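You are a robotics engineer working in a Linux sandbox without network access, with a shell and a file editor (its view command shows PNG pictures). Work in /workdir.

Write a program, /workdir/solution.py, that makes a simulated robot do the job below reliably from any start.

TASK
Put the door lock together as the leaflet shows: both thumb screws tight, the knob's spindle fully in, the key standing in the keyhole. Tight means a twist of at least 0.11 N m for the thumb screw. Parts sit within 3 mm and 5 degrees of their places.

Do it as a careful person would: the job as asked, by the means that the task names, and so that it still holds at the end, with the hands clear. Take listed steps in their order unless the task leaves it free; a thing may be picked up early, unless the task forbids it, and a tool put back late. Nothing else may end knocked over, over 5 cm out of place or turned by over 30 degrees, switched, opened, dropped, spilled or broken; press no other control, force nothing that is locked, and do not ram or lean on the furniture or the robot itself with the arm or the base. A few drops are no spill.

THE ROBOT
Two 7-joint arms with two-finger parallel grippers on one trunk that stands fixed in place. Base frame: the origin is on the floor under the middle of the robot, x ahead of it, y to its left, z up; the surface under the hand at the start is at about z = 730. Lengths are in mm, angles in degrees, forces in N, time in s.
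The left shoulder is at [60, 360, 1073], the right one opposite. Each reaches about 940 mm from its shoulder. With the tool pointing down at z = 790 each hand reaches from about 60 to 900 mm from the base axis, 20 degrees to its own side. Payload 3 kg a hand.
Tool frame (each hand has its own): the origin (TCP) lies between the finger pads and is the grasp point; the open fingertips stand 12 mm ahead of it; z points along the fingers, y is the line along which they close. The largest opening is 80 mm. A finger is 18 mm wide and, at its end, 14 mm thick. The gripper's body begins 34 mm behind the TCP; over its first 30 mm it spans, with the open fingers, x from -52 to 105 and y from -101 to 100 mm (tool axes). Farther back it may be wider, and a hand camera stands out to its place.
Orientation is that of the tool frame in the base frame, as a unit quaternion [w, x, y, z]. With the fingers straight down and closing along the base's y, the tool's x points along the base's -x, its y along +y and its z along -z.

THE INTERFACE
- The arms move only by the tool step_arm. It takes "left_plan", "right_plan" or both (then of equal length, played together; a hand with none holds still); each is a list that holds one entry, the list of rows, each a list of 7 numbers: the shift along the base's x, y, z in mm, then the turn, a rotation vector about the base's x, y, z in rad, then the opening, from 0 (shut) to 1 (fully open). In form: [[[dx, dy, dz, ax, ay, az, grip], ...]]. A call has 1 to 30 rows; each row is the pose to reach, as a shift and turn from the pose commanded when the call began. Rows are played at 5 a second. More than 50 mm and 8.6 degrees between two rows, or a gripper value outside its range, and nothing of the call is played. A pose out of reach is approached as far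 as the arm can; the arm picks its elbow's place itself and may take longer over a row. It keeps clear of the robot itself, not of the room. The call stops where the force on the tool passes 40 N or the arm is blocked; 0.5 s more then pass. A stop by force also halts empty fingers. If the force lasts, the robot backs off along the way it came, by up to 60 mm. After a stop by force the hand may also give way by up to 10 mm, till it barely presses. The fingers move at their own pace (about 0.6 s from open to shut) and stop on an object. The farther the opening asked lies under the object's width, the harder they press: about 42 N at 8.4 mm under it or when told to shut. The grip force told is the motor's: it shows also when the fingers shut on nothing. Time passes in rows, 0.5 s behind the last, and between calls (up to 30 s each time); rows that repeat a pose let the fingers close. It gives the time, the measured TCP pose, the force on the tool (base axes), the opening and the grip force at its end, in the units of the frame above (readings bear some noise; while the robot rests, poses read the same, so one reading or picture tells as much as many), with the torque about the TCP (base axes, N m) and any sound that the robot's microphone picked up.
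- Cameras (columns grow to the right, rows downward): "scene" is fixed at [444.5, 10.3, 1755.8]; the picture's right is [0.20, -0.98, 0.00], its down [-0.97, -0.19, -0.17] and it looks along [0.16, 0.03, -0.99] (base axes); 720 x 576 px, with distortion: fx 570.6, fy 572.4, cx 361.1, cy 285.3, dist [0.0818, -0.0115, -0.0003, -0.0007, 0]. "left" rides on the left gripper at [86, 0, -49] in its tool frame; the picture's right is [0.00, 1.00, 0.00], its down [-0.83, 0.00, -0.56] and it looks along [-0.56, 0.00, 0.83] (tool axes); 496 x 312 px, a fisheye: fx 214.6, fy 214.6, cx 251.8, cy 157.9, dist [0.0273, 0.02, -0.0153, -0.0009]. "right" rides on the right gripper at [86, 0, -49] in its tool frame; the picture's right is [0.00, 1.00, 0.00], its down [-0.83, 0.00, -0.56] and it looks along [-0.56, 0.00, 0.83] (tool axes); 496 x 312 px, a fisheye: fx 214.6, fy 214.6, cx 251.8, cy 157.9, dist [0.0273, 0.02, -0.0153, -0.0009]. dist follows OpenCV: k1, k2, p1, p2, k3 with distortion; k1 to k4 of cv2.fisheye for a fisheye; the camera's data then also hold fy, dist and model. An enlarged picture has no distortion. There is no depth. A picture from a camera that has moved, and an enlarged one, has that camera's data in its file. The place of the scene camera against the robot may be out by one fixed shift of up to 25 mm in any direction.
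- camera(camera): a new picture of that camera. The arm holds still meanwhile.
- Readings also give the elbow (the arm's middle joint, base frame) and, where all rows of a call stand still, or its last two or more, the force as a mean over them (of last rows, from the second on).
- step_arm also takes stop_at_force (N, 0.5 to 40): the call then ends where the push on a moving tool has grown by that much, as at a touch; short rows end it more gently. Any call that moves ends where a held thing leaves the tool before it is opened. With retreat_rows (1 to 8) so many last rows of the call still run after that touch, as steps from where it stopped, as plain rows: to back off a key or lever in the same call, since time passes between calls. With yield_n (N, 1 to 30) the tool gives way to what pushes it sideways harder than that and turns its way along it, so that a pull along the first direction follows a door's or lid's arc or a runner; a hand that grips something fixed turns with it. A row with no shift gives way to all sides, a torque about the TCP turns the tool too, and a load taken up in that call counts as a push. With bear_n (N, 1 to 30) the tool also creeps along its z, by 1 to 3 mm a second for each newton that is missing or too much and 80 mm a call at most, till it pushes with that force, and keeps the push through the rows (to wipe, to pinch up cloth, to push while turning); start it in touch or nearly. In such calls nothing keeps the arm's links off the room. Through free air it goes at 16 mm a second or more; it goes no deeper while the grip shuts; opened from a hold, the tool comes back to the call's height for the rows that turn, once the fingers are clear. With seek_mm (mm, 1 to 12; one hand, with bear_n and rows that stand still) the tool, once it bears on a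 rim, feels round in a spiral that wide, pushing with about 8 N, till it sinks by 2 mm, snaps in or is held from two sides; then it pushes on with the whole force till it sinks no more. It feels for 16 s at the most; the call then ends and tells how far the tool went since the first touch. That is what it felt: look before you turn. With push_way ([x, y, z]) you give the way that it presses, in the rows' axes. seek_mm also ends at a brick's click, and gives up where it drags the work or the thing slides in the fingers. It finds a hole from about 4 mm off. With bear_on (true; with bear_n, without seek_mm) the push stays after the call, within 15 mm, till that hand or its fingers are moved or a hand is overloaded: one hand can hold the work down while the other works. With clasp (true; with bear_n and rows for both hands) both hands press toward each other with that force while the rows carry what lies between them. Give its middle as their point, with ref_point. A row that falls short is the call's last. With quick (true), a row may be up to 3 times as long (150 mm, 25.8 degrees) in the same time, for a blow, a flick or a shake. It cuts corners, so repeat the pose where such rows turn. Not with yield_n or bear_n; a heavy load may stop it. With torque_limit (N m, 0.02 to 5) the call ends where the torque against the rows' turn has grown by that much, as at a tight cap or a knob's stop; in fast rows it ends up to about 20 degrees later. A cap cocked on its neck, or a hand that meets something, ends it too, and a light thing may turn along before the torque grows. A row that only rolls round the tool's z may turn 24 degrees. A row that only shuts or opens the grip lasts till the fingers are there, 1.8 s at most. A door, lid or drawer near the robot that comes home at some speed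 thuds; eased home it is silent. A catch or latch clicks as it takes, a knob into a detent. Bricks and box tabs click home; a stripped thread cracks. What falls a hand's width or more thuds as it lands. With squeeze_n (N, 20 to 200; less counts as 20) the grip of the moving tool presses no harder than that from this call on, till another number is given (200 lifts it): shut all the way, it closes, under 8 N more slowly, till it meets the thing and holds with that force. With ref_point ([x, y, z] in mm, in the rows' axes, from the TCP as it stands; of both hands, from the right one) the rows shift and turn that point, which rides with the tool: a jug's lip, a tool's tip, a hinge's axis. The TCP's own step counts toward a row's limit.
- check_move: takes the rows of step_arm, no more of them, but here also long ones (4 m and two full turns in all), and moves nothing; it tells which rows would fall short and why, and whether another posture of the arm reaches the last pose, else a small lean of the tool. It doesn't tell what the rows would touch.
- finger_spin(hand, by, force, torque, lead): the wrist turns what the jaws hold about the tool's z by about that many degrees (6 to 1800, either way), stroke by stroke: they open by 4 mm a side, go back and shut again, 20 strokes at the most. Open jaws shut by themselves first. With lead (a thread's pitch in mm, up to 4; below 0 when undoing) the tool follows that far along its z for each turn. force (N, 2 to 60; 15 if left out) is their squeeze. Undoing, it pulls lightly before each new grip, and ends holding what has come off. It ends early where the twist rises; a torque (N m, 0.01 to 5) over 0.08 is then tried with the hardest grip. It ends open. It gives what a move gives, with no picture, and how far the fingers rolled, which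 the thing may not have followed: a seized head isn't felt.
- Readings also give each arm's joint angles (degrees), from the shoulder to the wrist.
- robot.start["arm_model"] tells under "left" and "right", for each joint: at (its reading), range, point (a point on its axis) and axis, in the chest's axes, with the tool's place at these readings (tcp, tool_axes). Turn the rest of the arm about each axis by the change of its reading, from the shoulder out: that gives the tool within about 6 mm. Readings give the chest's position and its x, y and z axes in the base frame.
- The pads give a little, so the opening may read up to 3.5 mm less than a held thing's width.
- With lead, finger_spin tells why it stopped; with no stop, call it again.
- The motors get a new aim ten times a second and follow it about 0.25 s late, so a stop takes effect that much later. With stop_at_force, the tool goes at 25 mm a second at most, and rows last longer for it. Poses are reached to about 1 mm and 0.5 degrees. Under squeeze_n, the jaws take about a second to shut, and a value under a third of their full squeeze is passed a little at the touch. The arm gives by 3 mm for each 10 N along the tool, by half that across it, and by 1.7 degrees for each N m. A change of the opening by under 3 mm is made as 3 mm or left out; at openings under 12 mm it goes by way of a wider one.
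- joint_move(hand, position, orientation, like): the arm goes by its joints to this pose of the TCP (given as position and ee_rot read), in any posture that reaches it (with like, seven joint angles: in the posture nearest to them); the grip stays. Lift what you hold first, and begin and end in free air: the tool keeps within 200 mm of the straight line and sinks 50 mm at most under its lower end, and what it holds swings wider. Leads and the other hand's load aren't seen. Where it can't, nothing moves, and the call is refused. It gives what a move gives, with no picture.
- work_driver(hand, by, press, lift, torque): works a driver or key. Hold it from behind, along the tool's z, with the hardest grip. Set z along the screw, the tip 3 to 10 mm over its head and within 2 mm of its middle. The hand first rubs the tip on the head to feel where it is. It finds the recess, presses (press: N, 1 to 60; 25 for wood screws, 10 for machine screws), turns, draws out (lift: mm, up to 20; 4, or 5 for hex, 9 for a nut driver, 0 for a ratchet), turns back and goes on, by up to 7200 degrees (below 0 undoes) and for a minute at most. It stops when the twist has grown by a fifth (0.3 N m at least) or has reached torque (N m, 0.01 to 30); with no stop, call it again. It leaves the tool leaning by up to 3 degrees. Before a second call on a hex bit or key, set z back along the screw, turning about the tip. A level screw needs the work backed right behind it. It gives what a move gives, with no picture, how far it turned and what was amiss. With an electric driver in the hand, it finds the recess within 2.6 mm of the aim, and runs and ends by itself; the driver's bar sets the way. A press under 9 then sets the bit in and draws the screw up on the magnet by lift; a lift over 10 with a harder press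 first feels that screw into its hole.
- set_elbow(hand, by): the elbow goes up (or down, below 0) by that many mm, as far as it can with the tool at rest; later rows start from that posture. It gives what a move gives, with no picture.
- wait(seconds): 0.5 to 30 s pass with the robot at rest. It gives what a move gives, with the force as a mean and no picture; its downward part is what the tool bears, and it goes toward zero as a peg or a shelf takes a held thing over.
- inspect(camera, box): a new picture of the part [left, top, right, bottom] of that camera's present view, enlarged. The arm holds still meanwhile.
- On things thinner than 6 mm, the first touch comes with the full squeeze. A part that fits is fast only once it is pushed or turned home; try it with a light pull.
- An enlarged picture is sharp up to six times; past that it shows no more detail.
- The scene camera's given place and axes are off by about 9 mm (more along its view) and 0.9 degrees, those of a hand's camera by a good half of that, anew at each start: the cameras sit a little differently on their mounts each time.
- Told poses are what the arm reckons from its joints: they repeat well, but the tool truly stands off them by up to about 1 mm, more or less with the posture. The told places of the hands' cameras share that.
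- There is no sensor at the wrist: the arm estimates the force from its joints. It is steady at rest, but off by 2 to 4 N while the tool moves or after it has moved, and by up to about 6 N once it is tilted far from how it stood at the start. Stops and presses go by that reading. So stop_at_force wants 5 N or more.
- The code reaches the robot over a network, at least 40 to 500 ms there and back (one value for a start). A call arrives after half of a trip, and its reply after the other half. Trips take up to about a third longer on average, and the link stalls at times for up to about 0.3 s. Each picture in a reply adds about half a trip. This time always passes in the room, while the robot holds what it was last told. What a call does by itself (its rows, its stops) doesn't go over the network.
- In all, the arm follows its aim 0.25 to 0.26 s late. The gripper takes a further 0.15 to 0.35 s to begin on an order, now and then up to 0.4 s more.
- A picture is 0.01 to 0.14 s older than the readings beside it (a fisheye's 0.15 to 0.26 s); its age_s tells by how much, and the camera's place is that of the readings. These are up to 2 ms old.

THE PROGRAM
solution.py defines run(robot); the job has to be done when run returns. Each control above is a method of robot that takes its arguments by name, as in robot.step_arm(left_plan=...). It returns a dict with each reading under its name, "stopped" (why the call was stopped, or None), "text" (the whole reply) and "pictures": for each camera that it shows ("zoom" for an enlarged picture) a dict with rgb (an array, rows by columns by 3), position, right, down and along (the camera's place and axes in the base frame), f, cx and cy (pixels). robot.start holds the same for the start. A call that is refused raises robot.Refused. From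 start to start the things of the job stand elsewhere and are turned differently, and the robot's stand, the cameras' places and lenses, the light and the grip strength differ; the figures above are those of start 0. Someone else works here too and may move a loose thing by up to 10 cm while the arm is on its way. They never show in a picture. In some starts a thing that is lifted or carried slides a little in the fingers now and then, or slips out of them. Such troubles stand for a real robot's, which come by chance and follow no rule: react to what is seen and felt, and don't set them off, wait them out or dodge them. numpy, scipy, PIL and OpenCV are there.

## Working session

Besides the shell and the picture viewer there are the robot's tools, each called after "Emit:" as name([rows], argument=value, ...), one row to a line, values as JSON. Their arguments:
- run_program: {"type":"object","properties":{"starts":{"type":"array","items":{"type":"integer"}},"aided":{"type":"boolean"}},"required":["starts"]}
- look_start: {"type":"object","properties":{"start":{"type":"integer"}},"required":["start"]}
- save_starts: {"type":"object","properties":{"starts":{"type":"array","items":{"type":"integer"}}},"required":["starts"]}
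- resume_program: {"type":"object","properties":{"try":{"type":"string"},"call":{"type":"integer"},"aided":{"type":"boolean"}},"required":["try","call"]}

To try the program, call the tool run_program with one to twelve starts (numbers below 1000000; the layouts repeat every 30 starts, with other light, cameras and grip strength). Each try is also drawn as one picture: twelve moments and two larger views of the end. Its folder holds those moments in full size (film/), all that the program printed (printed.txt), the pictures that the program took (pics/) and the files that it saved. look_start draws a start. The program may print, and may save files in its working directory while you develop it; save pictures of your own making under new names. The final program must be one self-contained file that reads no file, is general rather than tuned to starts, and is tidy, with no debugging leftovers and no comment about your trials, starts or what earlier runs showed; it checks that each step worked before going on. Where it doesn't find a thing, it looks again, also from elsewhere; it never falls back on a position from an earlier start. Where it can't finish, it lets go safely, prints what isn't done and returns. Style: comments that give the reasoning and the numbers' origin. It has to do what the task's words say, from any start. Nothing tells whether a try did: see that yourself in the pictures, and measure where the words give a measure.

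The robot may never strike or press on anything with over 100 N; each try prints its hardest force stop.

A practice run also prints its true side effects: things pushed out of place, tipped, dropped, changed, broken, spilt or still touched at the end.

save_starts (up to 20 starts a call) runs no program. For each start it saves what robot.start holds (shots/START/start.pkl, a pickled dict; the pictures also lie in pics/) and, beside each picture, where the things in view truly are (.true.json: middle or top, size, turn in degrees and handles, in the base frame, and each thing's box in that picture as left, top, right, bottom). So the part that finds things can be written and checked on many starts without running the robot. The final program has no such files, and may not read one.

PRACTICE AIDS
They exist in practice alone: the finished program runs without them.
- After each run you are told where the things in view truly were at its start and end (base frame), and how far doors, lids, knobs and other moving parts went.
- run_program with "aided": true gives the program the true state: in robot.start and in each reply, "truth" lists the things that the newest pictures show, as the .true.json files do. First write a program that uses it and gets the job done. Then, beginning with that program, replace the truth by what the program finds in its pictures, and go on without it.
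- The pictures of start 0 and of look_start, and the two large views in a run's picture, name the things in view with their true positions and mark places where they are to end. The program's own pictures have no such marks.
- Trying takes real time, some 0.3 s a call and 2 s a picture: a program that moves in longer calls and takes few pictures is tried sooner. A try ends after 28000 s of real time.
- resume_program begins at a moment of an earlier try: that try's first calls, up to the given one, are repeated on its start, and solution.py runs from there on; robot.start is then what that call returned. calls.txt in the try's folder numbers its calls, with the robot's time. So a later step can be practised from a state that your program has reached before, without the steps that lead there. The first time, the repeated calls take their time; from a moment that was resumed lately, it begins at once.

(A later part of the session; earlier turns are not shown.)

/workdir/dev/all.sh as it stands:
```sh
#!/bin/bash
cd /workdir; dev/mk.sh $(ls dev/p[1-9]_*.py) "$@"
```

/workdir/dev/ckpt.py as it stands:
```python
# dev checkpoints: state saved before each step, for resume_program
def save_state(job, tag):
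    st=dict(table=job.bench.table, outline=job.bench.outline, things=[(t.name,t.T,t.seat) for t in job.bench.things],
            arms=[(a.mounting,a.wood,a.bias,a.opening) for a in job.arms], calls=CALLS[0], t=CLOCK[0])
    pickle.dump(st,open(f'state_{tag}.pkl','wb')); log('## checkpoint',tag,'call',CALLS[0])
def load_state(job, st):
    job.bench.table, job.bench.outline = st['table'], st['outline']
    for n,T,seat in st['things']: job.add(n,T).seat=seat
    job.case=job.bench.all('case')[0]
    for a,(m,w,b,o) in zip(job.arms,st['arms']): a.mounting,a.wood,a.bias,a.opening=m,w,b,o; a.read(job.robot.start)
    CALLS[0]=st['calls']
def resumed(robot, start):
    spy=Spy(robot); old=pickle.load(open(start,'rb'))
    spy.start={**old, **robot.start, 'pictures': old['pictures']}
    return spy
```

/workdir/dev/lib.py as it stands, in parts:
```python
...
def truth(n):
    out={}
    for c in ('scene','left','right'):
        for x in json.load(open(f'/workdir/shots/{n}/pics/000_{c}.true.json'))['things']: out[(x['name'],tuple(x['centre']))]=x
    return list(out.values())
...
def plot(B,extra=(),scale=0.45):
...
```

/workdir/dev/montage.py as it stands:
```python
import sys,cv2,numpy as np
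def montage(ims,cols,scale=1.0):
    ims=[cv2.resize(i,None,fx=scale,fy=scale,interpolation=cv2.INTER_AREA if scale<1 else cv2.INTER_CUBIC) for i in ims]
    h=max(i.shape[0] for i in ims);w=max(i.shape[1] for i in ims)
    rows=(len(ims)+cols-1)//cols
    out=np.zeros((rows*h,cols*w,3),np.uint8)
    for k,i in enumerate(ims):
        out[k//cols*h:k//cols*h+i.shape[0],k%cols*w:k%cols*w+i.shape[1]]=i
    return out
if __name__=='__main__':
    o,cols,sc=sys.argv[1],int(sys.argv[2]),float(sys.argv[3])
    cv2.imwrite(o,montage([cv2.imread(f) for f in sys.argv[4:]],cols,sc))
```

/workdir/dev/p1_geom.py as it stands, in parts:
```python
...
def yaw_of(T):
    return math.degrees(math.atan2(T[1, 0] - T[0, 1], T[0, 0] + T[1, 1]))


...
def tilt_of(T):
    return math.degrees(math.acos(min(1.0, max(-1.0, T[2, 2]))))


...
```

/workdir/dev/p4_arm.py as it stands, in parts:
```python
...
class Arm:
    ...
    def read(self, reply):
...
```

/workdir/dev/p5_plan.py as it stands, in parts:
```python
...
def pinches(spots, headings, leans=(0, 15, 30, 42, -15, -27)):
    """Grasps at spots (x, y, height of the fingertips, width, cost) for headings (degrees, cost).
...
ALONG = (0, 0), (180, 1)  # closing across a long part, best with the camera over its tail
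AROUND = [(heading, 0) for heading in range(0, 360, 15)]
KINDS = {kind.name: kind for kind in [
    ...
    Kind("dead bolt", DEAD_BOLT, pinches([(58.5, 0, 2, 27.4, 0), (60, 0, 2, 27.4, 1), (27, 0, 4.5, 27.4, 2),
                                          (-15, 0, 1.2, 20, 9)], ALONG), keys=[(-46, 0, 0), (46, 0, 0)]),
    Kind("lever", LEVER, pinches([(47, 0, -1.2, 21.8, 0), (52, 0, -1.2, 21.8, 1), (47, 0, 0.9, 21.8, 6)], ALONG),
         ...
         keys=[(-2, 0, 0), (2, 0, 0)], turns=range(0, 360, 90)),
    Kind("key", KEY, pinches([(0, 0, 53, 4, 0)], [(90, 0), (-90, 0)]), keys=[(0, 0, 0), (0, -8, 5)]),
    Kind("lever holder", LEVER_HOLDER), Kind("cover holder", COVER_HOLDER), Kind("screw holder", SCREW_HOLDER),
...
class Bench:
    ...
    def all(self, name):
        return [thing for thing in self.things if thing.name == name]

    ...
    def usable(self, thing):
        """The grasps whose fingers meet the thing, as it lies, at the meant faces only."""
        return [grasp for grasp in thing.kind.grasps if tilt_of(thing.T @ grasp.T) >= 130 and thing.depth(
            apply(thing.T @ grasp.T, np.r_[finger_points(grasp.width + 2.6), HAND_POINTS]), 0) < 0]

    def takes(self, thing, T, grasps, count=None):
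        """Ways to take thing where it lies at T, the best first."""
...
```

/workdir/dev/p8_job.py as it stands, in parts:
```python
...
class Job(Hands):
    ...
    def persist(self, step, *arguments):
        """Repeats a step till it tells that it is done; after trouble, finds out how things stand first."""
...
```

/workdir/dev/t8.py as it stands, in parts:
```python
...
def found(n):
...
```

```bash
cd /workdir; cat > /tmp/a.py <<'E'
__name__='x'; exec(open('/workdir/dev/t8.py').read())
S=found(16); B=S.bench; S.persist(S.make_room)
for t in B.things: print(t.name,t.middle,round(yaw_of(t.T)),round(tilt_of(t.T)))
d=B.all('dead bolt')[0]; tk=B.takes(d,d.T,B.usable(d)); print(len(B.usable(d)),len(tk))
print([(t['name'],t['centre']) for t in truth(16) if 'holder' in t['name'] or 'dead' in t['name']])
cv2.imwrite('out/a.png',plot(B,scale=0.8))
E
OMP_NUM_THREADS=1 python3 /tmp/a.py
```

```text
leaflet [1022.36  128.74  862.54] -20 0
case [660.    60.   742.12] -120 0
cover [ 746.33 -126.15  754.69] -88 1
screw holder [ 610.87 -147.98  748.1 ] -72 0
thumb screw [588.33 -76.28 766.91] -72 0
thumb screw [ 601.87 -118.93  766.94] -72 0
key [ 615.43 -162.17  773.93] -72 0
lever holder [776.39 318.44 740.27] -82 0
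lever [764.35 371.62 751.61] 8 0
lever [771.99 317.24 751.38] 8 0
lever [779.5  262.8  751.09] 8 0
knob [ 794.81 -267.14  766.51] 0 0
dead bolt [877.76 511.18 737.33] -64 0
latch bolt [617.69 346.62 737.2 ] -112 0
follower [548.93  49.19 738.14] 15 0
spring [600.83 150.21 737.89] 61 0
cover holder [ 755.28 -175.76  738.59] -178 0
47 0
[('dead bolt', [878.0, 511.0, 737.0]), ('screw holder', [611.0, -148.0, 748.0]), ('cover holder', [747.0, -127.0, 739.0]), ('lever holder', [775.0, 318.0, 740.0])]
```

View /workdir/out/a.png

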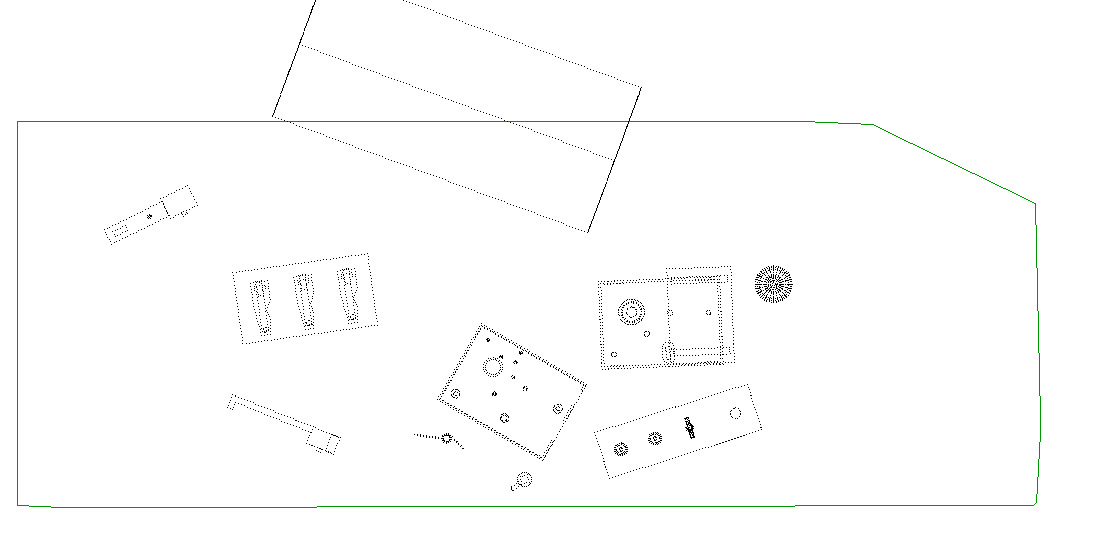

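```bash
cd /workdir; python3 - <<'E'
p='dev/p5_plan.py'; s=open(p).read()
s=s.replace('''                                          (-15, 0, 1.2, 20, 9)], ALONG), keys=[(-46, 0, 0), (46, 0, 0)]),''','''                                          (-15, 0, 1.2, 20, 9)], ALONG) + pinches([(41.1, 0, 4.5, 37.8, 6)], ACROSS),
         keys=[(-46, 0, 0), (46, 0, 0)]),''')
s=s.replace('''AROUND = [''','''ACROSS = (90, 0), (-90, 0)
AROUND = [''')
s=s.replace("pinches([(0, 0, 53, 4, 0)], [(90, 0), (-90, 0)])","pinches([(0, 0, 53, 4, 0)], ACROSS)")
open(p,'w').write(s)
E
OMP_NUM_THREADS=1 python3 dev/t8.py 16 27; dev/all.sh dev/hooks.py dev/ckpt.py
```

```text
16 casL0>(660,60) deadL15>(696,270) deadL2 levL2 levL2 levL2 latcL4 folL2 sprL4 covR0 scrL0 scrL0 knoR0 keyL0 [4s]
27 covR13>(866,-376) deadR12>(776,44) deadR2 levL2 levL2 levL2 latcL4>(686,164) latcR4 folL2 sprL15>(776,74) sprL4 covR5 scrR0 scrR0 knoR0 keyR0 [6s]
```

Emit:
run_program(starts=[31,32,34,35,36,37,39,40,41,45,46,49])

```text
start 31: the simulator could not run this start; take another

start 32: the program ran to its end; ended at 1487 s after 567 calls; force stops 0; side effects: none; picture: runs/024_start32/film.png
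truly, at the start (base frame, mm): lock case middle [660.0, 32.0, 742.0], turned -12.0 degrees; dead bolt middle [643.0, 430.0, 737.0], turned -90.0 degrees; latch bolt middle [692.0, 203.0, 737.0], turned -122.0 degrees; square-holed follower middle [602.0, 140.0, 739.0], turned 75.0 degrees; latch spring middle [811.0, -49.0, 737.0], turned -132.0 degrees; lock lever middle [806.0, 282.0, 751.0], turned 13.0 degrees; lock lever middle [818.0, 228.0, 751.0], turned 13.0 degrees; lock lever middle [830.0, 174.0, 751.0], turned 13.0 degrees; lock cover middle [791.0, -194.0, 755.0], turned -100.0 degrees; door knob middle [574.0, -149.0, 767.0], turned 9.0 degrees; iron key middle [660.0, -207.0, 774.0], turned -97.0 degrees; thumb screw middle [670.0, -118.0, 767.0], turned -97.0 degrees; thumb screw middle [665.0, -162.0, 767.0], turned -97.0 degrees; screw holder middle [662.0, -192.0, 748.0], turned -97.0 degrees; lever holder middle [821.0, 229.0, 740.0], turned -77.0 degrees; cover holder middle [814.0, -210.0, 739.0], turned -106.0 degrees
truly, at the end (base frame, mm): lock case middle [662.0, 16.0, 742.0], turned 90.0 degrees; dead bolt middle [677.0, 45.0, 740.0], turned 90.0 degrees; latch bolt middle [630.0, 32.0, 740.0], turned 90.0 degrees; square-holed follower middle [642.0, -21.0, 742.0], turned 89.0 degrees; latch spring middle [645.0, 34.0, 740.0], turned 92.0 degrees; lock lever middle [675.0, 24.0, 737.0], turned 91.0 degrees; lock lever middle [675.0, 24.0, 740.0], turned 90.0 degrees; lock lever middle [675.0, 24.0, 743.0], turned 90.0 degrees; lock cover middle [663.0, 15.0, 758.0], turned 90.0 degrees; door knob middle [647.0, -21.0, 773.0], turned 179.0 degrees; iron key middle [698.0, 23.0, 771.0], turned 91.0 degrees; thumb screw middle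 [652.0, 76.0, 754.0], turned 147.0 degrees; thumb screw middle [699.0, -44.0, 754.0], turned 93.0 degrees
The lock is put together.

start 34: the program ran to its end; ended at 1406 s after 725 calls; force stops 0; side effects: none; picture: runs/024_start34/film.png
truly, at the start (base frame, mm): lock case middle [695.0, -34.0, 742.0], turned 153.0 degrees; dead bolt middle [669.0, 186.0, 737.0], turned -92.0 degrees; latch bolt middle [735.0, 247.0, 737.0], turned -96.0 degrees; square-holed follower middle [686.0, 86.0, 739.0], turned 177.0 degrees; latch spring middle [890.0, 86.0, 737.0], turned -10.0 degrees; lock lever middle [820.0, 268.0, 751.0], turned 19.0 degrees; lock lever middle [838.0, 215.0, 751.0], turned 19.0 degrees; lock lever middle [855.0, 163.0, 751.0], turned 19.0 degrees; lock cover middle [857.0, -361.0, 746.0], turned 84.0 degrees; door knob middle [712.0, -481.0, 767.0], turned -34.0 degrees; iron key middle [638.0, -293.0, 774.0], turned -105.0 degrees; thumb screw middle [662.0, -207.0, 767.0], turned -105.0 degrees; thumb screw middle [650.0, -250.0, 767.0], turned -105.0 degrees; screw holder middle [642.0, -279.0, 748.0], turned -105.0 degrees; lever holder middle [841.0, 217.0, 740.0], turned -71.0 degrees; cover holder middle [844.0, -237.0, 739.0], turned -86.0 degrees
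truly, at the end (base frame, mm): lock case middle [632.0, -30.0, 742.0], turned -89.0 degrees; dead bolt middle [618.0, -60.0, 740.0], turned -89.0 degrees; latch bolt middle [665.0, -46.0, 740.0], turned -89.0 degrees; square-holed follower middle [652.0, 6.0, 742.0], turned -92.0 degrees; latch spring middle [650.0, -50.0, 740.0], turned -88.0 degrees; lock lever middle [620.0, -39.0, 737.0], turned -88.0 degrees; lock lever middle [620.0, -39.0, 740.0], turned -88.0 degrees; lock lever middle [620.0, -39.0, 743.0], turned -88.0 degrees; lock cover middle [632.0, -30.0, 758.0], turned -89.0 degrees; door knob middle [646.0, 5.0, 773.0], turned 86.0 degrees; iron key middle [599.0, -39.0, 771.0], turned -90.0 degrees; thumb screw middle [644.0, -90.0, 754.0], turned -91.0 degrees; thumb screw middle [595.0, 29.0, 754.0], turned -62.0 degrees; screw holder middle [642.0, -279.0, 748.0], turned -105.0 degrees
Trying again: the spring is not where it was.
The lock is put together.

start 35: the program ran to its end; ended at 1236 s after 601 calls; force stops 0; side effects: none; picture: runs/024_start35/film.png
truly, at the start (base frame, mm): lock case middle [668.0, -136.0, 742.0], turned 179.0 degrees; dead bolt middle [595.0, 76.0, 737.0], turned 85.0 degrees; latch bolt middle [672.0, 182.0, 737.0], turned -94.0 degrees; square-holed follower middle [795.0, 49.0, 739.0], turned -39.0 degrees; latch spring middle [560.0, -258.0, 737.0], turned -172.0 degrees; lock lever middle [771.0, 271.0, 751.0], turned 19.0 degrees; lock lever middle [789.0, 219.0, 751.0], turned 19.0 degrees; lock lever middle [807.0, 167.0, 751.0], turned 19.0 degrees; lock cover middle [771.0, -363.0, 750.0], turned -61.0 degrees; door knob middle [574.0, -389.0, 767.0], turned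 -175.0 degrees; iron key middle [640.0, -339.0, 774.0], turned -90.0 degrees; thumb screw middle [639.0, -249.0, 767.0], turned -90.0 degrees; thumb screw middle [639.0, -294.0, 767.0], turned -90.0 degrees; screw holder middle [640.0, -324.0, 748.0], turned -90.0 degrees; cover holder middle [766.0, -281.0, 739.0], turned -82.0 degrees; lever holder middle [793.0, 220.0, 740.0], turned -71.0 degrees
truly, at the end (base frame, mm): lock case middle [637.0, -78.0, 742.0], turned 179.0 degrees; dead bolt middle [609.0, -62.0, 740.0], turned 179.0 degrees; latch bolt middle [621.0, -110.0, 740.0], turned 179.0 degrees; square-holed follower middle [673.0, -99.0, 742.0], turned 179.0 degrees; latch spring middle [619.0, -95.0, 740.0], turned -177.0 degrees; lock lever middle [629.0, -65.0, 737.0], turned 180.0 degrees; lock lever middle [628.0, -65.0, 740.0], turned 179.0 degrees; lock lever middle [629.0, -65.0, 743.0], turned 179.0 degrees; lock cover middle [637.0, -77.0, 758.0], turned 179.0 degrees; door knob middle [673.0, -93.0, 773.0], turned -2.0 degrees; iron key middle [629.0, -45.0, 771.0], turned 179.0 degrees; thumb screw middle [577.0, -87.0, 754.0], turned 179.0 degrees; thumb screw middle [697.0, -41.0, 754.0], turned 176.0 degrees; screw holder middle [639.0, -324.0, 748.0], turned -90.0 degrees
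The lock is put together.

start 36: the program ran to its end; ended at 1457 s after 614 calls; force stops 0; side effects: none; picture: runs/024_start36/film.png
truly, at the start (base frame, mm): lock case middle [731.0, 51.0, 742.0], turned -114.0 degrees; dead bolt middle [553.0, 227.0, 737.0], turned 102.0 degrees; latch bolt middle [617.0, 302.0, 737.0], turned 89.0 degrees; square-holed follower middle [718.0, 435.0, 739.0], turned -150.0 degrees; latch spring middle [675.0, 187.0, 737.0], turned 28.0 degrees; lock lever middle [823.0, 317.0, 751.0], turned -14.0 degrees; lock lever middle [810.0, 264.0, 751.0], turned -14.0 degrees; lock lever middle [797.0, 210.0, 751.0], turned -14.0 degrees; lock cover middle [825.0, -192.0, 754.0], turned -88.0 degrees; door knob middle [590.0, -308.0, 767.0], turned -62.0 degrees; iron key middle [649.0, -176.0, 774.0], turned -77.0 degrees; thumb screw middle [629.0, -89.0, 767.0], turned -77.0 degrees; thumb screw middle [639.0, -132.0, 767.0], turned -77.0 degrees; screw holder middle [646.0, -162.0, 748.0], turned -77.0 degrees; cover holder middle [778.0, -163.0, 739.0], turned -78.0 degrees; lever holder middle [813.0, 263.0, 740.0], turned -104.0 degrees
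truly, at the end (base frame, mm): lock case middle [657.0, 62.0, 742.0], turned -89.0 degrees; dead bolt middle [643.0, 33.0, 740.0], turned -89.0 degrees; latch bolt middle [690.0, 46.0, 740.0], turned -89.0 degrees; square-holed follower middle [677.0, 99.0, 742.0], turned -87.0 degrees; latch spring middle [675.0, 43.0, 740.0], turned -88.0 degrees; lock lever middle [645.0, 53.0, 743.0], turned -89.0 degrees; lock lever middle [645.0, 53.0, 737.0], turned -88.0 degrees; lock lever middle [645.0, 53.0, 740.0], turned -88.0 degrees; lock cover middle [658.0, 62.0, 758.0], turned -89.0 degrees; door knob middle [672.0, 99.0, 773.0], turned -87.0 degrees; iron key middle [623.0, 54.0, 771.0], turned -89.0 degrees; thumb screw middle [669.0, 2.0, 754.0], turned -90.0 degrees; thumb screw middle [620.0, 121.0, 754.0], turned -91.0 degrees
The lock is put together.

start 37: the simulator could not run this start; take another

start 39: the simulator could not run this start; take another

start 40: the simulator could not run this start; take another

start 41: the program ran to its end; ended at 824 s after 346 calls; force stops 0; side effects: none; picture: runs/024_start41/film.png
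truly, at the start (base frame, mm): lock case middle [671.0, 79.0, 742.0], turned 60.0 degrees; dead bolt middle [570.0, 367.0, 737.0], turned 38.0 degrees; latch bolt middle [655.0, 345.0, 737.0], turned -90.0 degrees; square-holed follower middle [787.0, 0.0, 739.0], turned 15.0 degrees; latch spring middle [586.0, -291.0, 737.0], turned 171.0 degrees; lock lever middle [791.0, 419.0, 751.0], turned 1.0 degrees; lock lever middle [791.0, 364.0, 751.0], turned 1.0 degrees; lock lever middle [792.0, 309.0, 751.0], turned 1.0 degrees; lock cover middle [791.0, -265.0, 748.0], turned 51.0 degrees; door knob middle [582.0, -349.0, 767.0], turned 89.0 degrees; iron key middle [640.0, -156.0, 774.0], turned -87.0 degrees; thumb screw middle [636.0, -66.0, 767.0], turned -87.0 degrees; thumb screw middle [638.0, -111.0, 767.0], turned -87.0 degrees; lever holder middle [795.0, 364.0, 740.0], turned -89.0 degrees; screw holder middle [640.0, -141.0, 748.0], turned -87.0 degrees; cover holder middle [764.0, -165.0, 739.0], turned -85.0 degrees
truly, at the end (base frame, mm): lock case middle [648.0, 74.0, 742.0], turned 120.0 degrees; dead bolt middle [646.0, 106.0, 740.0], turned 120.0 degrees; latch bolt middle [612.0, 72.0, 740.0], turned 120.0 degrees; square-holed follower middle [649.0, 32.0, 742.0], turned 121.0 degrees; latch spring middle [589.0, -75.0, 746.0], turned 19.0 degrees; lock lever middle [654.0, 87.0, 737.0], turned 121.0 degrees; lock lever middle [654.0, 88.0, 743.0], turned 120.0 degrees; lock lever middle [655.0, 87.0, 740.0], turned 121.0 degrees; lock cover middle [791.0, -265.0, 748.0], turned 51.0 degrees; door knob middle [582.0, -349.0, 767.0], turned 89.0 degrees; iron key middle [640.0, -156.0, 774.0], turned -87.0 degrees; thumb screw middle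 [636.0, -66.0, 767.0], turned -87.0 degrees; thumb screw middle [638.0, -111.0, 767.0], turned -87.0 degrees
Trying again: the follower is not where it was.
Trying again: the right hand did not get where it was sent (stopped in row 14 (right hand): the held thing left the tool; the commanded pose is now the measured one).
Stopped, because no hand can bring the spring to its place. Not done: spring, cover, thumb screw, thumb screw, knob, key.

start 45: the simulator could not run this start; take another

start 46: the program did not end by itself; ended at 106 s after 55 calls; force stops 0; side effects: none; picture: runs/024_start46/film.png
truly, at the start (base frame, mm): lock case middle [730.0, 79.0, 742.0], turned 116.0 degrees; dead bolt middle [878.0, 511.0, 737.0], turned -64.0 degrees; latch bolt middle [618.0, 347.0, 737.0], turned -112.0 degrees; square-holed follower middle [549.0, 49.0, 739.0], turned 16.0 degrees; latch spring middle [601.0, 150.0, 737.0], turned 61.0 degrees; lock lever middle [764.0, 372.0, 751.0], turned 8.0 degrees; lock lever middle [772.0, 317.0, 751.0], turned 8.0 degrees; lock lever middle [779.0, 263.0, 751.0], turned 8.0 degrees; lock cover middle [747.0, -127.0, 755.0], turned -88.0 degrees; door knob middle [795.0, -268.0, 767.0], turned 26.0 degrees; iron key middle [615.0, -162.0, 774.0], turned -72.0 degrees; thumb screw middle [588.0, -76.0, 767.0], turned -72.0 degrees; thumb screw middle [602.0, -119.0, 767.0], turned -72.0 degrees; screw holder middle [611.0, -148.0, 748.0], turned -72.0 degrees; cover holder middle [747.0, -127.0, 739.0], turned -88.0 degrees; lever holder middle [775.0, 318.0, 740.0], turned -82.0 degrees
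truly, at the end (base frame, mm): lock case middle [730.0, 79.0, 742.0], turned 116.0 degrees; dead bolt middle [878.0, 511.0, 737.0], turned -64.0 degrees; latch bolt middle [618.0, 347.0, 737.0], turned -112.0 degrees; square-holed follower middle [549.0, 49.0, 739.0], turned 16.0 degrees; latch spring middle [601.0, 150.0, 737.0], turned 61.0 degrees; lock lever middle [764.0, 372.0, 751.0], turned 8.0 degrees; lock lever middle [772.0, 317.0, 751.0], turned 8.0 degrees; lock lever middle [779.0, 263.0, 751.0], turned 8.0 degrees; lock cover middle [747.0, -127.0, 755.0], turned -88.0 degrees; door knob middle [795.0, -268.0, 767.0], turned 26.0 degrees; iron key middle [615.0, -162.0, 774.0], turned -72.0 degrees; thumb screw middle [588.0, -76.0, 767.0], turned -72.0 degrees; thumb screw middle [602.0, -119.0, 767.0], turned -72.0 degrees; cover holder middle [747.0, -127.0, 739.0], turned -88.0 degrees; screw holder middle [611.0, -148.0, 748.0], turned -72.0 degrees

start 49: the simulator could not run this start; take another
```

```bash
cd /workdir; free -m; nproc; cat /sys/fs/cgroup/memory.max /sys/fs/cgroup/memory.events /sys/fs/cgroup/memory.peak 2>/dev/null; ls -d runs/024*; for n in 31 37 39 40 45 46 49; do echo "--- $n"; ls runs/024_start$n 2>/dev/null | tr '\n' ' '; tail -2 runs/024_start$n/log.txt 2>/dev/null | cut -c1-200; tail -3 runs/024_start$n/printed.txt 2>/dev/null; done; ps aux --sort=-rss | head -5
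```

```text
               total        used        free      shared  buff/cache   available
Mem:            3984         353        3578          13         285        3631
Swap:              0           0           0
2
runs/024_start31
runs/024_start32
runs/024_start34
runs/024_start35
runs/024_start36
runs/024_start37
runs/024_start39
runs/024_start40
runs/024_start41
runs/024_start45
runs/024_start46
runs/024_start49
--- 31
fits log.txt pics printed.txt solution.py [93s c53]   fit 103 knob  v16 n103 s0.14 d [ 3.99 -2.3   0.22  0.03  0.01  0.04] sd [0.47 0.35 0.68 0.29 0.3  1.93]
[93s c53]   fit 104 knob  v16 n136 s0.09 d [ 2.95 -1.97  0.12  0.02  0.01 -0.06] sd [0.45 0.4  0.62 0.29 0.29 1.94]
--- 37
fits log.txt pics printed.txt solution.py [196s c63]   fit 130 latch bolt  v16 n274 s0.07 d [ 0.82 -4.05  0.34  0.01 -0.01  0.09] sd [0.44 0.63 0.65 0.3  0.28 0.62]
[202s c65]   fit 131 latch bolt  v1 n426 s0.67 d [ 0.24 -0.7  -0.1  -0.   -0.01  0.13] sd [0.15 0.16 0.35 0.21 0.21 0.15]
--- 39
fits log.txt pics printed.txt solution.py [224s c54]   fit 103 knob  v16 n115 s0.18 d [-3.36 -1.53 -0.13  0.03 -0.02 -0.1 ] sd [0.43 0.43 0.66 0.29 0.29 1.93]
[224s c54]   fit 104 knob  v16 n103 s0.10 d [-1.19  1.6  -0.   -0.01 -0.    0.01] sd [0.45 0.39 0.68 0.3  0.29 1.96]
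--- 40
fits log.txt pics printed.txt solution.py [87s c53]   fit 78 lever  v16 n330 s0.62 d [-1.33  0.5   0.31 -0.01 -0.01  0.23] sd [0.17 0.09 0.23 0.29 0.26 0.24]
[87s c53]   fit 79 lever  v16 n331 s0.58 d [-1.08  0.32  0.67  0.01  0.03  0.43] sd [0.19 0.09 0.22 0.29 0.26 0.23]
--- 45
fits log.txt pics printed.txt solution.py [162s c67]   fit 142 spring  v16 n76 s0.28 d [ 1.31 -1.1  -0.01  0.01 -0.    0.88] sd [0.29 0.32 0.7  0.3  0.3  1.31]
[167s c69]   fit 143 spring  v1 n372 s0.76 d [ 0.46  0.28 -0.01 -0.   -0.   -0.26] sd [0.15 0.15 0.49 0.21 0.21 0.39]
--- 46
calls.txt film film.png fits log.txt pics printed.txt solution.py [89s c53]   fit 113 knob  v16 n120 s0.13 d [-0.27 -0.58 -1.71 -2.2   0.52 -0.73] sd [1.75 0.52 2.7  3.91 1.58 1.68]
[89s c53]   fit 114 knob  v16 n131 s0.13 d [ 0.52  0.99  1.32 -0.42 -1.18 -0.01] sd [0.89 0.42 1.3  2.22 1.35 0.85]
--- 49
fits log.txt pics printed.txt solution.py [88s c53]   fit 84 lever holder  v16 n558 s0.29 d [ 1.5  -2.38 -0.01  0.   -0.01 -0.16] sd [0.18 0.23 0.27 0.1  0.09 0.19]
[88s c53]   fit 85 lever  v16 n161 s0.04 d [-0.5   3.61  0.07 -0.    0.   -0.16] sd [0.57 0.79 0.69 0.3  0.3  1.39]
USER       PID %CPU %MEM    VSZ   RSS TTY      STAT START   TIME COMMAND
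root         1  0.3  0.3  65584 13668 ?        S<Ll 05:15   1:39 /process_api --firecracker-init --addr 0.0.0.0:2024 --max-ws-buffer-size 32768 --block-local-connections --log-vsock-port 5002 --control-vsock-port 5001 --listen-vsock-port 2024 --tcp-readiness-only --auth-required
agent    31361  0.0  0.1   7112  4236 ?        R    12:53   0:00 ps aux --sort=-rss
agent    31318  0.0  0.0   6192  3396 ?        S    12:53   0:00 bash /dev/fd/3
```

```bash
cd /workdir; for n in 32 34 35 36 41; do echo "--- $n"; grep -v '  fit' runs/024_start$n/log.txt | grep -v 'checkpoint\|keys\|900.0 | strokes' | cut -c1-150 | grep -v 'insert False\|seated\|== .* True\|calibrated'; done
```

```text
--- 32
[298s c71] workplace [660.  15.] 89.99999999999999 []
[399s c121]   ! step_arm {'stop_at_force': 7} stopped in row 7 (left hand): the force on the tool changed by as much as was asked
[399s c123] insert True [[-0.6, -0.6, 17.9], [-0.6, -0.5, 17.3]] [ 0.6 -0.2 -2.7]
[594s c226]   ! step_arm {'stop_at_force': 7} stopped in row 5 (left hand): the force on the tool changed by as much as was asked
[594s c228] insert True [[0.6, -0.2, 18.4], [0.5, -0.5, 18.3]] [0.2 0.2 0.7]
[654s c259]   ! step_arm {'stop_at_force': 7} stopped in row 6 (right hand): the force on the tool changed by as much as was asked
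[654s c262] insert True [[0.4, -0.3, 4.2], [0.4, -0.3, 4.2]] [2.4 2.3 0.9]
[668s c269]   ! step_arm {'stop_at_force': 7} stopped in row 7 (right hand): the force on the tool changed by as much as was asked
[668s c272] insert True [[0.4, -0.4, 4.2], [0.4, -0.4, 4.2]] [0.9 1.5 0.3]
[681s c279]   ! step_arm {'stop_at_force': 7} stopped in row 6 (right hand): the force on the tool changed by as much as was asked
[681s c282] insert True [[1.2, -0.9, 4.3], [1.3, -0.9, 4.4]] [ 0.2  1.7 -0.7]
[694s c289]   ! step_arm {'stop_at_force': 7} stopped in row 6 (right hand): the force on the tool changed by as much as was asked
[694s c292] insert True [[-0.6, -1.1, 4.3], [-0.6, -1.1, 4.3]] [ 0.6  0.4 -0.2]
[713s c306] == spring right False cost 9.4 grasp [ 1.25  0.33 18.92] [  -4.   14.    0. -165.] 21.3 0.5
[939s c445]   ! step_arm {'stop_at_force': 7} stopped in row 6 (left hand): the force on the tool changed by as much as was asked
[939s c450] insert True [[-0.2, -0.2, 1.1]] [ 0.3 -1.9  0.2]
[1128s c465]   ! finger_spin {'hand': 'left', 'by': np.float64(718.891629560685), 'lead': 0.8, 'torque': 0.13} fingers rolled: 322.0 | strokes: 5 | st
[1131s c469] screw 13.995996151390045 True [661.81  15.67] 89.6205524254479
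[1178s c489]   ! step_arm {'stop_at_force': 7} stopped in row 7 (right hand): the force on the tool changed by as much as was asked
[1178s c492] insert True [[0.5, -0.0, 0.8]] [0.4 0.5 2.1]
[1358s c505]   ! finger_spin {'hand': 'right', 'by': np.float64(702.0111562298302), 'lead': 0.8, 'torque': 0.13} fingers rolled: 363.0 | strokes: 5 | 
[1361s c511] screw 14.302563101330179 True [661.6   15.56] 90.27082981574684
--- 34
[208s c81] workplace [636. -30.] -90.00000000000001 []
[456s c289]   ! step_arm {'stop_at_force': 7} stopped in row 6 (left hand): the force on the tool changed by as much as was asked
[456s c297] insert True [[0.6, 0.9, 17.9], [0.6, 1.0, 18.1]] [-0.4 -0.2 -0.3]
[470s c308]   ! step_arm {'stop_at_force': 7} stopped in row 6 (left hand): the force on the tool changed by as much as was asked
[470s c316] insert True [[-0.0, 0.6, 17.8], [-0.0, 0.7, 18.4]] [-0.6  0.7 -1.2]
[484s c328]   ! step_arm {'stop_at_force': 7} stopped in row 6 (left hand): the force on the tool changed by as much as was asked
[484s c336] insert True [[1.3, 0.7, 18.6], [1.3, 0.6, 18.8]] [-1.3 -1.3  1.2]
[545s c389] == spring left False cost 12.1 grasp [-3.23 -0.87 19.94] [  11.  -41.    0. -165.] 21.3 0.5
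[555s c393] TROUBLE the spring is not where it was
[577s c401] found again case [636.53 -30.72 729.48] tilt 0 moved 1
[680s c443] found again spring [852.89  16.67 728.93] tilt 0 moved 72
[680s c443] == spring left False cost 12.7 grasp [-2.41  0.65 19.89] [ -8. -29.  -0. 165.] 21.3 0.5
[851s c579]   ! step_arm {'stop_at_force': 7} stopped in row 6 (right hand): the force on the tool changed by as much as was asked
[851s c585] insert True [[-0.3, 0.6, 0.9]] [0.2 0.6 0.2]
[1033s c599]   ! finger_spin {'hand': 'right', 'by': np.float64(699.4993343884153), 'lead': 0.8, 'torque': 0.13} fingers rolled: 364.0 | strokes: 6 | 
[1035s c603] screw 14.452836002612798 True [634.69 -30.24] -90.9044611024008
[1068s c623]   ! step_arm {'stop_at_force': 7} stopped in row 7 (right hand): the force on the tool changed by as much as was asked
[1068s c626] insert True [[-0.2, 0.5, 0.9]] [0.1 1.7 0.4]
[1260s c642]   ! finger_spin {'hand': 'right', 'by': np.float64(562.475946977228), 'lead': 0.8, 'torque': 0.13} fingers rolled: 562.0 | strokes: 7
[1262s c648] screw 14.48355551416978 False [632.52 -30.94] -89.71027006698569
[1303s c657]   ! finger_spin {'hand': 'right', 'by': 360.0, 'lead': 0.8, 'torque': 0.13} fingers rolled: 195.0 | strokes: 4 | stopped: the twist at th
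[1305s c663] screw 14.364387813283088 True [632.04 -31.07] -89.5285956788597
--- 35
[226s c72] workplace [636. -75.] 180.0 []
[305s c132]   ! step_arm {'stop_at_force': 7} stopped in row 7 (right hand): the force on the tool changed by as much as was asked
[305s c139] insert True [[-0.5, 0.2, 18.1], [-0.5, 0.8, 18.0]] [ 1.8 -1.   0.5]
[722s c481]   ! step_arm {'stop_at_force': 7} stopped in row 7 (right hand): the force on the tool changed by as much as was asked
[722s c487] insert True [[-0.3, -0.1, 1.0]] [ 2.  -0.1 -0.2]
[904s c503]   ! finger_spin {'hand': 'right', 'by': np.float64(807.6158636068476), 'lead': 0.8, 'torque': 0.13} fingers rolled: 364.0 | strokes: 6 | s
[906s c507] screw 14.674832262076848 True [636.37 -76.13] 179.904779445884
[946s c526]   ! step_arm {'stop_at_force': 7} stopped in row 7 (right hand): the force on the tool changed by as much as was asked
[946s c529] insert True [[-0.0, -0.0, 0.8]] [ 0.  -0.4 -0.3]
[1146s c543]   ! finger_spin {'hand': 'right', 'by': np.float64(674.1429361828045), 'lead': 0.8, 'torque': 0.13} fingers rolled: 425.0 | strokes: 9 | 
[1149s c549] screw 13.887763604859629 True [636.69 -77.21] 179.2444986053126
--- 36
[284s c73] workplace [660.  60.] -90.00000000000001 []
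[740s c362] == cover right False cost 9.2 grasp [-37.03  12.75  21.19] [  28.  -12.    0. -113.] 34.2 0.5
[1112s c504]   ! finger_spin {'hand': 'left', 'by': np.float64(606.6669219068649), 'lead': 0.8, 'torque': 0.13} fingers rolled: 354.0 | strokes: 5 | s
[1115s c511] screw 14.178755046492597 True [658.86  60.64] -90.17136459047634
[1154s c530]   ! step_arm {'stop_at_force': 7} stopped in row 6 (left hand): the force on the tool changed by as much as was asked
[1154s c533] insert True [[1.0, 0.5, 5.0]] [-1.6  0.7 -0.1]
[1168s c540]   ! step_arm {'stop_at_force': 7} stopped in row 7 (left hand): the force on the tool changed by as much as was asked
[1168s c543] insert True [[-0.4, 0.0, 0.8]] [-0.7 -0.6  1.6]
[1344s c554]   ! finger_spin {'hand': 'left', 'by': np.float64(600.0310983853442), 'lead': 0.8, 'torque': 0.13} fingers rolled: 354.0 | strokes: 5 | s
[1346s c557] screw 14.194595782720285 True [657.06  60.42] -89.25348240148048
--- 41
[168s c66] workplace [648.  75.] 119.99999999999999 []
[495s c221]   ! step_arm {'stop_at_force': 7} stopped in row 13 (left hand): the force on the tool changed by as much as was asked
[495s c224] insert True [[0.0, -0.0, 0.0], [0.0, -0.1, 0.2]] [ 0.1 -1.9  0.6]
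[502s c228] == follower right False cost 7.0 grasp [-1.12  0.65 18.92] [ -7. -13.  -0. 150.] 26.8 0.5
[517s c233] TROUBLE the follower is not where it was
[540s c241] found again case [648.2   74.46 729.96] tilt 0 moved 1
[609s c265] found again follower [722.93 -68.07 730.09] tilt 0 moved 95
[677s c301]   ! step_arm {} stopped in row 14 (right hand): the held thing left the tool; the commanded pose is now the measured one
[677s c301] TROUBLE the right hand did not get where it was sent (stopped in row 14 (right hand): the held thing left the tool; the commanded pose is 
[700s c309] found again case [648.33  74.47 729.98] tilt 0 moved 1
[810s c345] found again spring [580.81 -67.82 737.94] tilt 124 moved 121
[810s c345] STUCK no hand can bring the spring to its place
```

View /workdir/runs/024_start41/film.png

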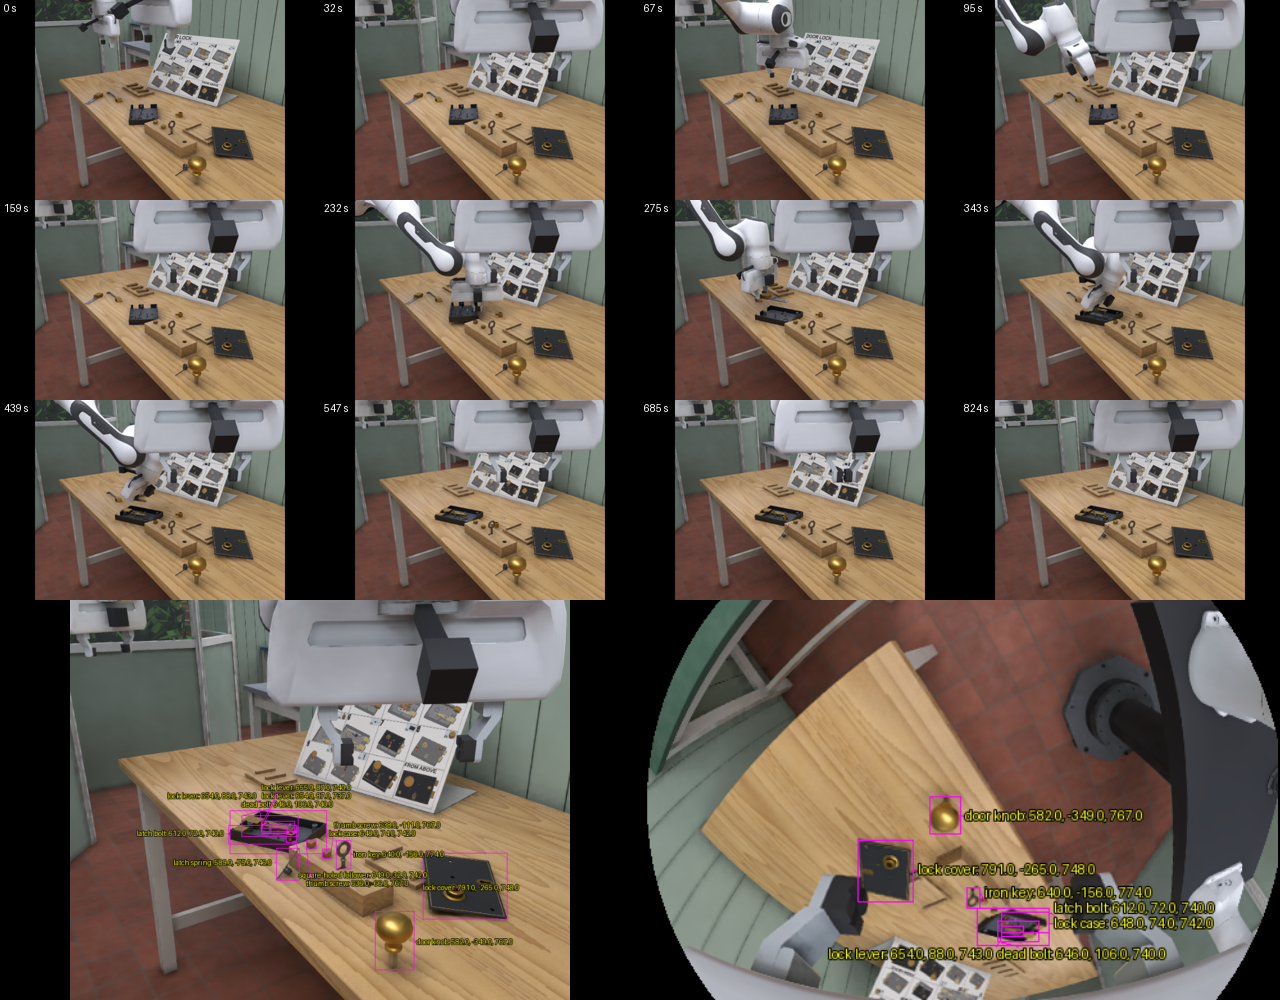

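```bash
cd /workdir; grep -A11 'c306\] == spring' runs/024_start32/log.txt | cut -c1-130; grep -A11 'c443\] == spring' runs/024_start34/log.txt | cut -c1-130; grep -A10 'c265\] == follower' runs/024_start41/log.txt | cut -c1-130;  tail -4 runs/024_start41/log.txt | cut -c1-130
```

```text
[713s c306] == spring right False cost 9.4 grasp [ 1.25  0.33 18.92] [  -4.   14.    0. -165.] 21.3 0.5
[721s c308]   fit 290 spring  v1 n318 s0.69 d [ 1.22 -0.74  0.02  0.01  0.    1.06] sd [0.28 0.43 0.71 0.29 0.3  0.4 ]
[723s c310]   fit 291 spring  v2 n624 s0.73 d [ 0.02  0.28 -0.51 -0.01 -0.   -0.77] sd [0.17 0.27 0.3  0.29 0.29 0.29]
[734s c315]   fit 292 spring hand v1 n437 s0.73 d [ 0.2   0.11  0.29  0.01 -0.31  0.43] sd [0.41 0.18 0.29 0.57 0.95 0.57]
[734s c315]   fit 293 spring hand v1 n433 s0.76 d [-0.25  0.08  0.56  0.09 -1.34  0.31] sd [1.34 0.23 0.9  1.13 1.4  0.77]
[734s c315]   fit 294 spring hand v1 n435 s0.75 d [ 0.    0.01  0.02  0.01  0.03 -0.12] sd [0.4  0.17 0.28 0.56 0.83 0.56]
[739s c317]   fit 295 spring hand v1 n454 s0.75 d [ 0.01  0.01  0.01  0.04 -0.13  0.03] sd [0.4  0.18 0.28 0.56 0.93 0.56]
[739s c317]   fit 296 spring hand v1 n449 s0.77 d [-0.2  -0.05  0.02 -0.01 -0.63  0.18] sd [1.37 0.24 0.93 1.14 1.5  0.79]
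[748s c321] == spring right True cost 4.4 grasp [-0.  -0.  21.5] [ 0. -0.  0. 45.] 21.3 4
[756s c323]   fit 297 spring  v1 n463 s0.75 d [-0.    0.51 -0.01  0.   -0.01 -0.33] sd [0.25 0.29 0.72 0.3  0.29 0.36]
[759s c325]   fit 298 spring  v2 n895 s0.72 d [ 0.07 -0.1  -0.58 -0.   -0.02 -0.25] sd [0.19 0.23 0.38 0.29 0.29 0.32]
[768s c330]   fit 299 spring hand v1 n406 s0.81 d [ 0.27  0.    0.38 -0.1   0.08  0.37] sd [0.38 0.16 0.28 0.54 0.99 0.82]
[680s c443] == spring left False cost 12.7 grasp [-2.41  0.65 19.89] [ -8. -29.  -0. 165.] 21.3 0.5
[685s c445]   fit 342 spring  v1 n459 s0.63 d [-0.51  0.22  0.02 -0.02  0.01 -1.49] sd [0.25 0.16 0.74 0.3  0.3  0.48]
[688s c447]   fit 343 spring  v2 n1014 s0.63 d [ 0.58  0.15 -0.1   0.01 -0.01 -0.25] sd [0.24 0.13 0.83 0.29 0.3  0.27]
[696s c452]   fit 344 spring hand v1 n482 s0.39 d [-0.69 -0.65 -0.98  0.54 -0.72 -0.92] sd [0.42 0.2  0.34 0.53 1.05 0.89]
[696s c452]   fit 345 spring hand v1 n454 s0.57 d [ 0.06 -0.78 -0.82  1.72  2.44 -7.74] sd [1.63 0.27 1.32 1.11 2.62 1.43]
[696s c452]   fit 346 spring hand v1 n452 s0.56 d [ 0.16 -0.06  0.18  0.14  0.33 -0.39] sd [0.4  0.18 0.33 0.51 1.07 0.73]
[701s c454]   fit 347 spring hand v1 n464 s0.61 d [ 0.09 -0.01  0.12  0.1   0.22 -0.35] sd [0.4  0.17 0.33 0.51 1.03 0.71]
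[701s c454]   fit 348 spring hand v1 n474 s0.67 d [ 1.22  0.19  0.44  0.37 -5.48 -2.1 ] sd [1.4  0.23 1.06 1.   2.1  1.37]
[701s c454]   fit 349 spring hand v1 n468 s0.66 d [ 0.03  0.03  0.04  0.05 -0.   -0.13] sd [0.4  0.16 0.32 0.49 1.02 0.75]
[709s c458] == spring right True cost 4.4 grasp [-0.  -0.  21.5] [ 0. -0.  0. 30.] 21.3 4
[718s c461]   fit 350 spring  v1 n380 s0.69 d [-1.54  0.49 -0.01  0.    0.    3.7 ] sd [0.16 0.4  0.73 0.3  0.3  0.43]
[721s c463]   fit 351 spring  v2 n734 s0.63 d [-0.06  0.11 -0.35  0.01 -0.    0.1 ] sd [0.13 0.35 0.48 0.3  0.3  0.36]
[609s c265] == follower right True cost 2.0 grasp [-0.   0.  24.3] [ 0. -0.  0.  0.] 26.8 0
[618s c268]   fit 323 follower  v1 n318 s0.78 d [-0.11 -0.12 -0.05 -0.01  0.01  0.25] sd [0.3  0.19 0.69 0.29 0.29 0.96]
[621s c270]   fit 324 follower  v2 n687 s0.81 d [ 0.21  0.06 -0.54 -0.01  0.03  0.15] sd [0.21 0.13 0.34 0.28 0.28 0.63]
[631s c275]   fit 325 follower hand v1 n390 s0.88 d [-0.63 -0.01 -0.78 -0.02 -0.    0.18] sd [0.33 0.14 0.26 0.48 0.68 0.81]
[631s c275]   fit 326 follower hand v1 n388 s0.88 d [-0.93  0.08 -0.78  0.19  1.19 -0.54] sd [0.56 0.18 0.45 0.85 0.88 1.24]
[637s c277]   fit 327 follower hand v1 n360 s0.87 d [-0.    0.04 -0.1   0.03  0.09 -0.07] sd [0.34 0.15 0.27 0.51 0.68 0.84]
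[637s c277]   fit 328 follower hand v1 n363 s0.86 d [-0.01  0.08 -0.32  0.23  1.29 -0.82] sd [0.58 0.18 0.47 0.87 0.92 1.29]
[637s c278]   fit 329 case  v1 n908 s0.79 d [-0.39 -0.78 -0.85 -0.02 -0.01  0.2 ] sd [0.12 0.19 0.23 0.13 0.14 0.14]
[641s c280]   fit 330 follower hand v1 n367 s0.85 d [ 0.04  0.04 -0.02  0.02  0.07 -0.02] sd [0.34 0.15 0.27 0.51 0.77 0.86]
[641s c280]   fit 331 follower hand v1 n365 s0.86 d [ 0.22 -0.04 -0.15  0.01  0.04  0.24] sd [0.6  0.19 0.46 0.88 1.02 1.3 ]
[641s c282]   fit 332 case  v2 n1099 s0.79 d [ 0.13  0.3   0.15  0.01 -0.01  0.  ] sd [0.09 0.13 0.11 0.08 0.08 0.1 ]
[810s c345]   fit 395 spring  v2 n614 s0.46 d [ 0.62  0.17  0.04 -0.31 -1.07 -0.11] sd [0.2  0.15 2.55 1.66 2.35 0.87]
[810s c345]   fit 396 spring  v2 n611 s0.46 d [ 0.03  0.   -0.01 -0.26 -0.01 -0.02] sd [0.16 0.13 1.39 1.22 1.5  0.56]
[810s c345] found again spring [580.81 -67.82 737.94] tilt 124 moved 121
[810s c345] STUCK no hand can bring the spring to its place
```

```bash
cd /workdir; python3 dev/montage.py out/m.png 3 0.62 runs/024_start41/fits/{391,393,396}.jpg; grep 'c34[0-5]\]\|c33[0-9]\]' runs/024_start41/log.txt | tail -22 | cut -c1-100; ls runs/024_start41/pics | tail -6
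```

```text
[769s c333]   fit 391 spring  v2 n553 s0.48 d [ 0.35  0.95 -0.09 -6.88 -0.15  1.72] sd [0.19 0.15 2.
[769s c333]   fit 392 spring  v2 n572 s0.51 d [-0.54  0.31  0.11 -0.45 -0.11  0.09] sd [0.16 0.12 1.
[790s c339]   fit 393 spring  v2 n611 s0.46 d [-0.71  0.05 -0.72  5.74 -3.56  0.35] sd [0.23 0.17 2.
[790s c339]   fit 394 spring  v2 n607 s0.44 d [ 0.03 -0.33 -0.03  0.07 -0.3   0.09] sd [0.18 0.17 1.
[810s c345]   fit 395 spring  v2 n614 s0.46 d [ 0.62  0.17  0.04 -0.31 -1.07 -0.11] sd [0.2  0.15 2.
[810s c345]   fit 396 spring  v2 n611 s0.46 d [ 0.03  0.   -0.01 -0.26 -0.01 -0.02] sd [0.16 0.13 1.
[810s c345] found again spring [580.81 -67.82 737.94] tilt 124 moved 121
[810s c345] STUCK no hand can bring the spring to its place
380_zoom.json
380_zoom.png
383_zoom.json
383_zoom.png
387_zoom.json
387_zoom.png
```

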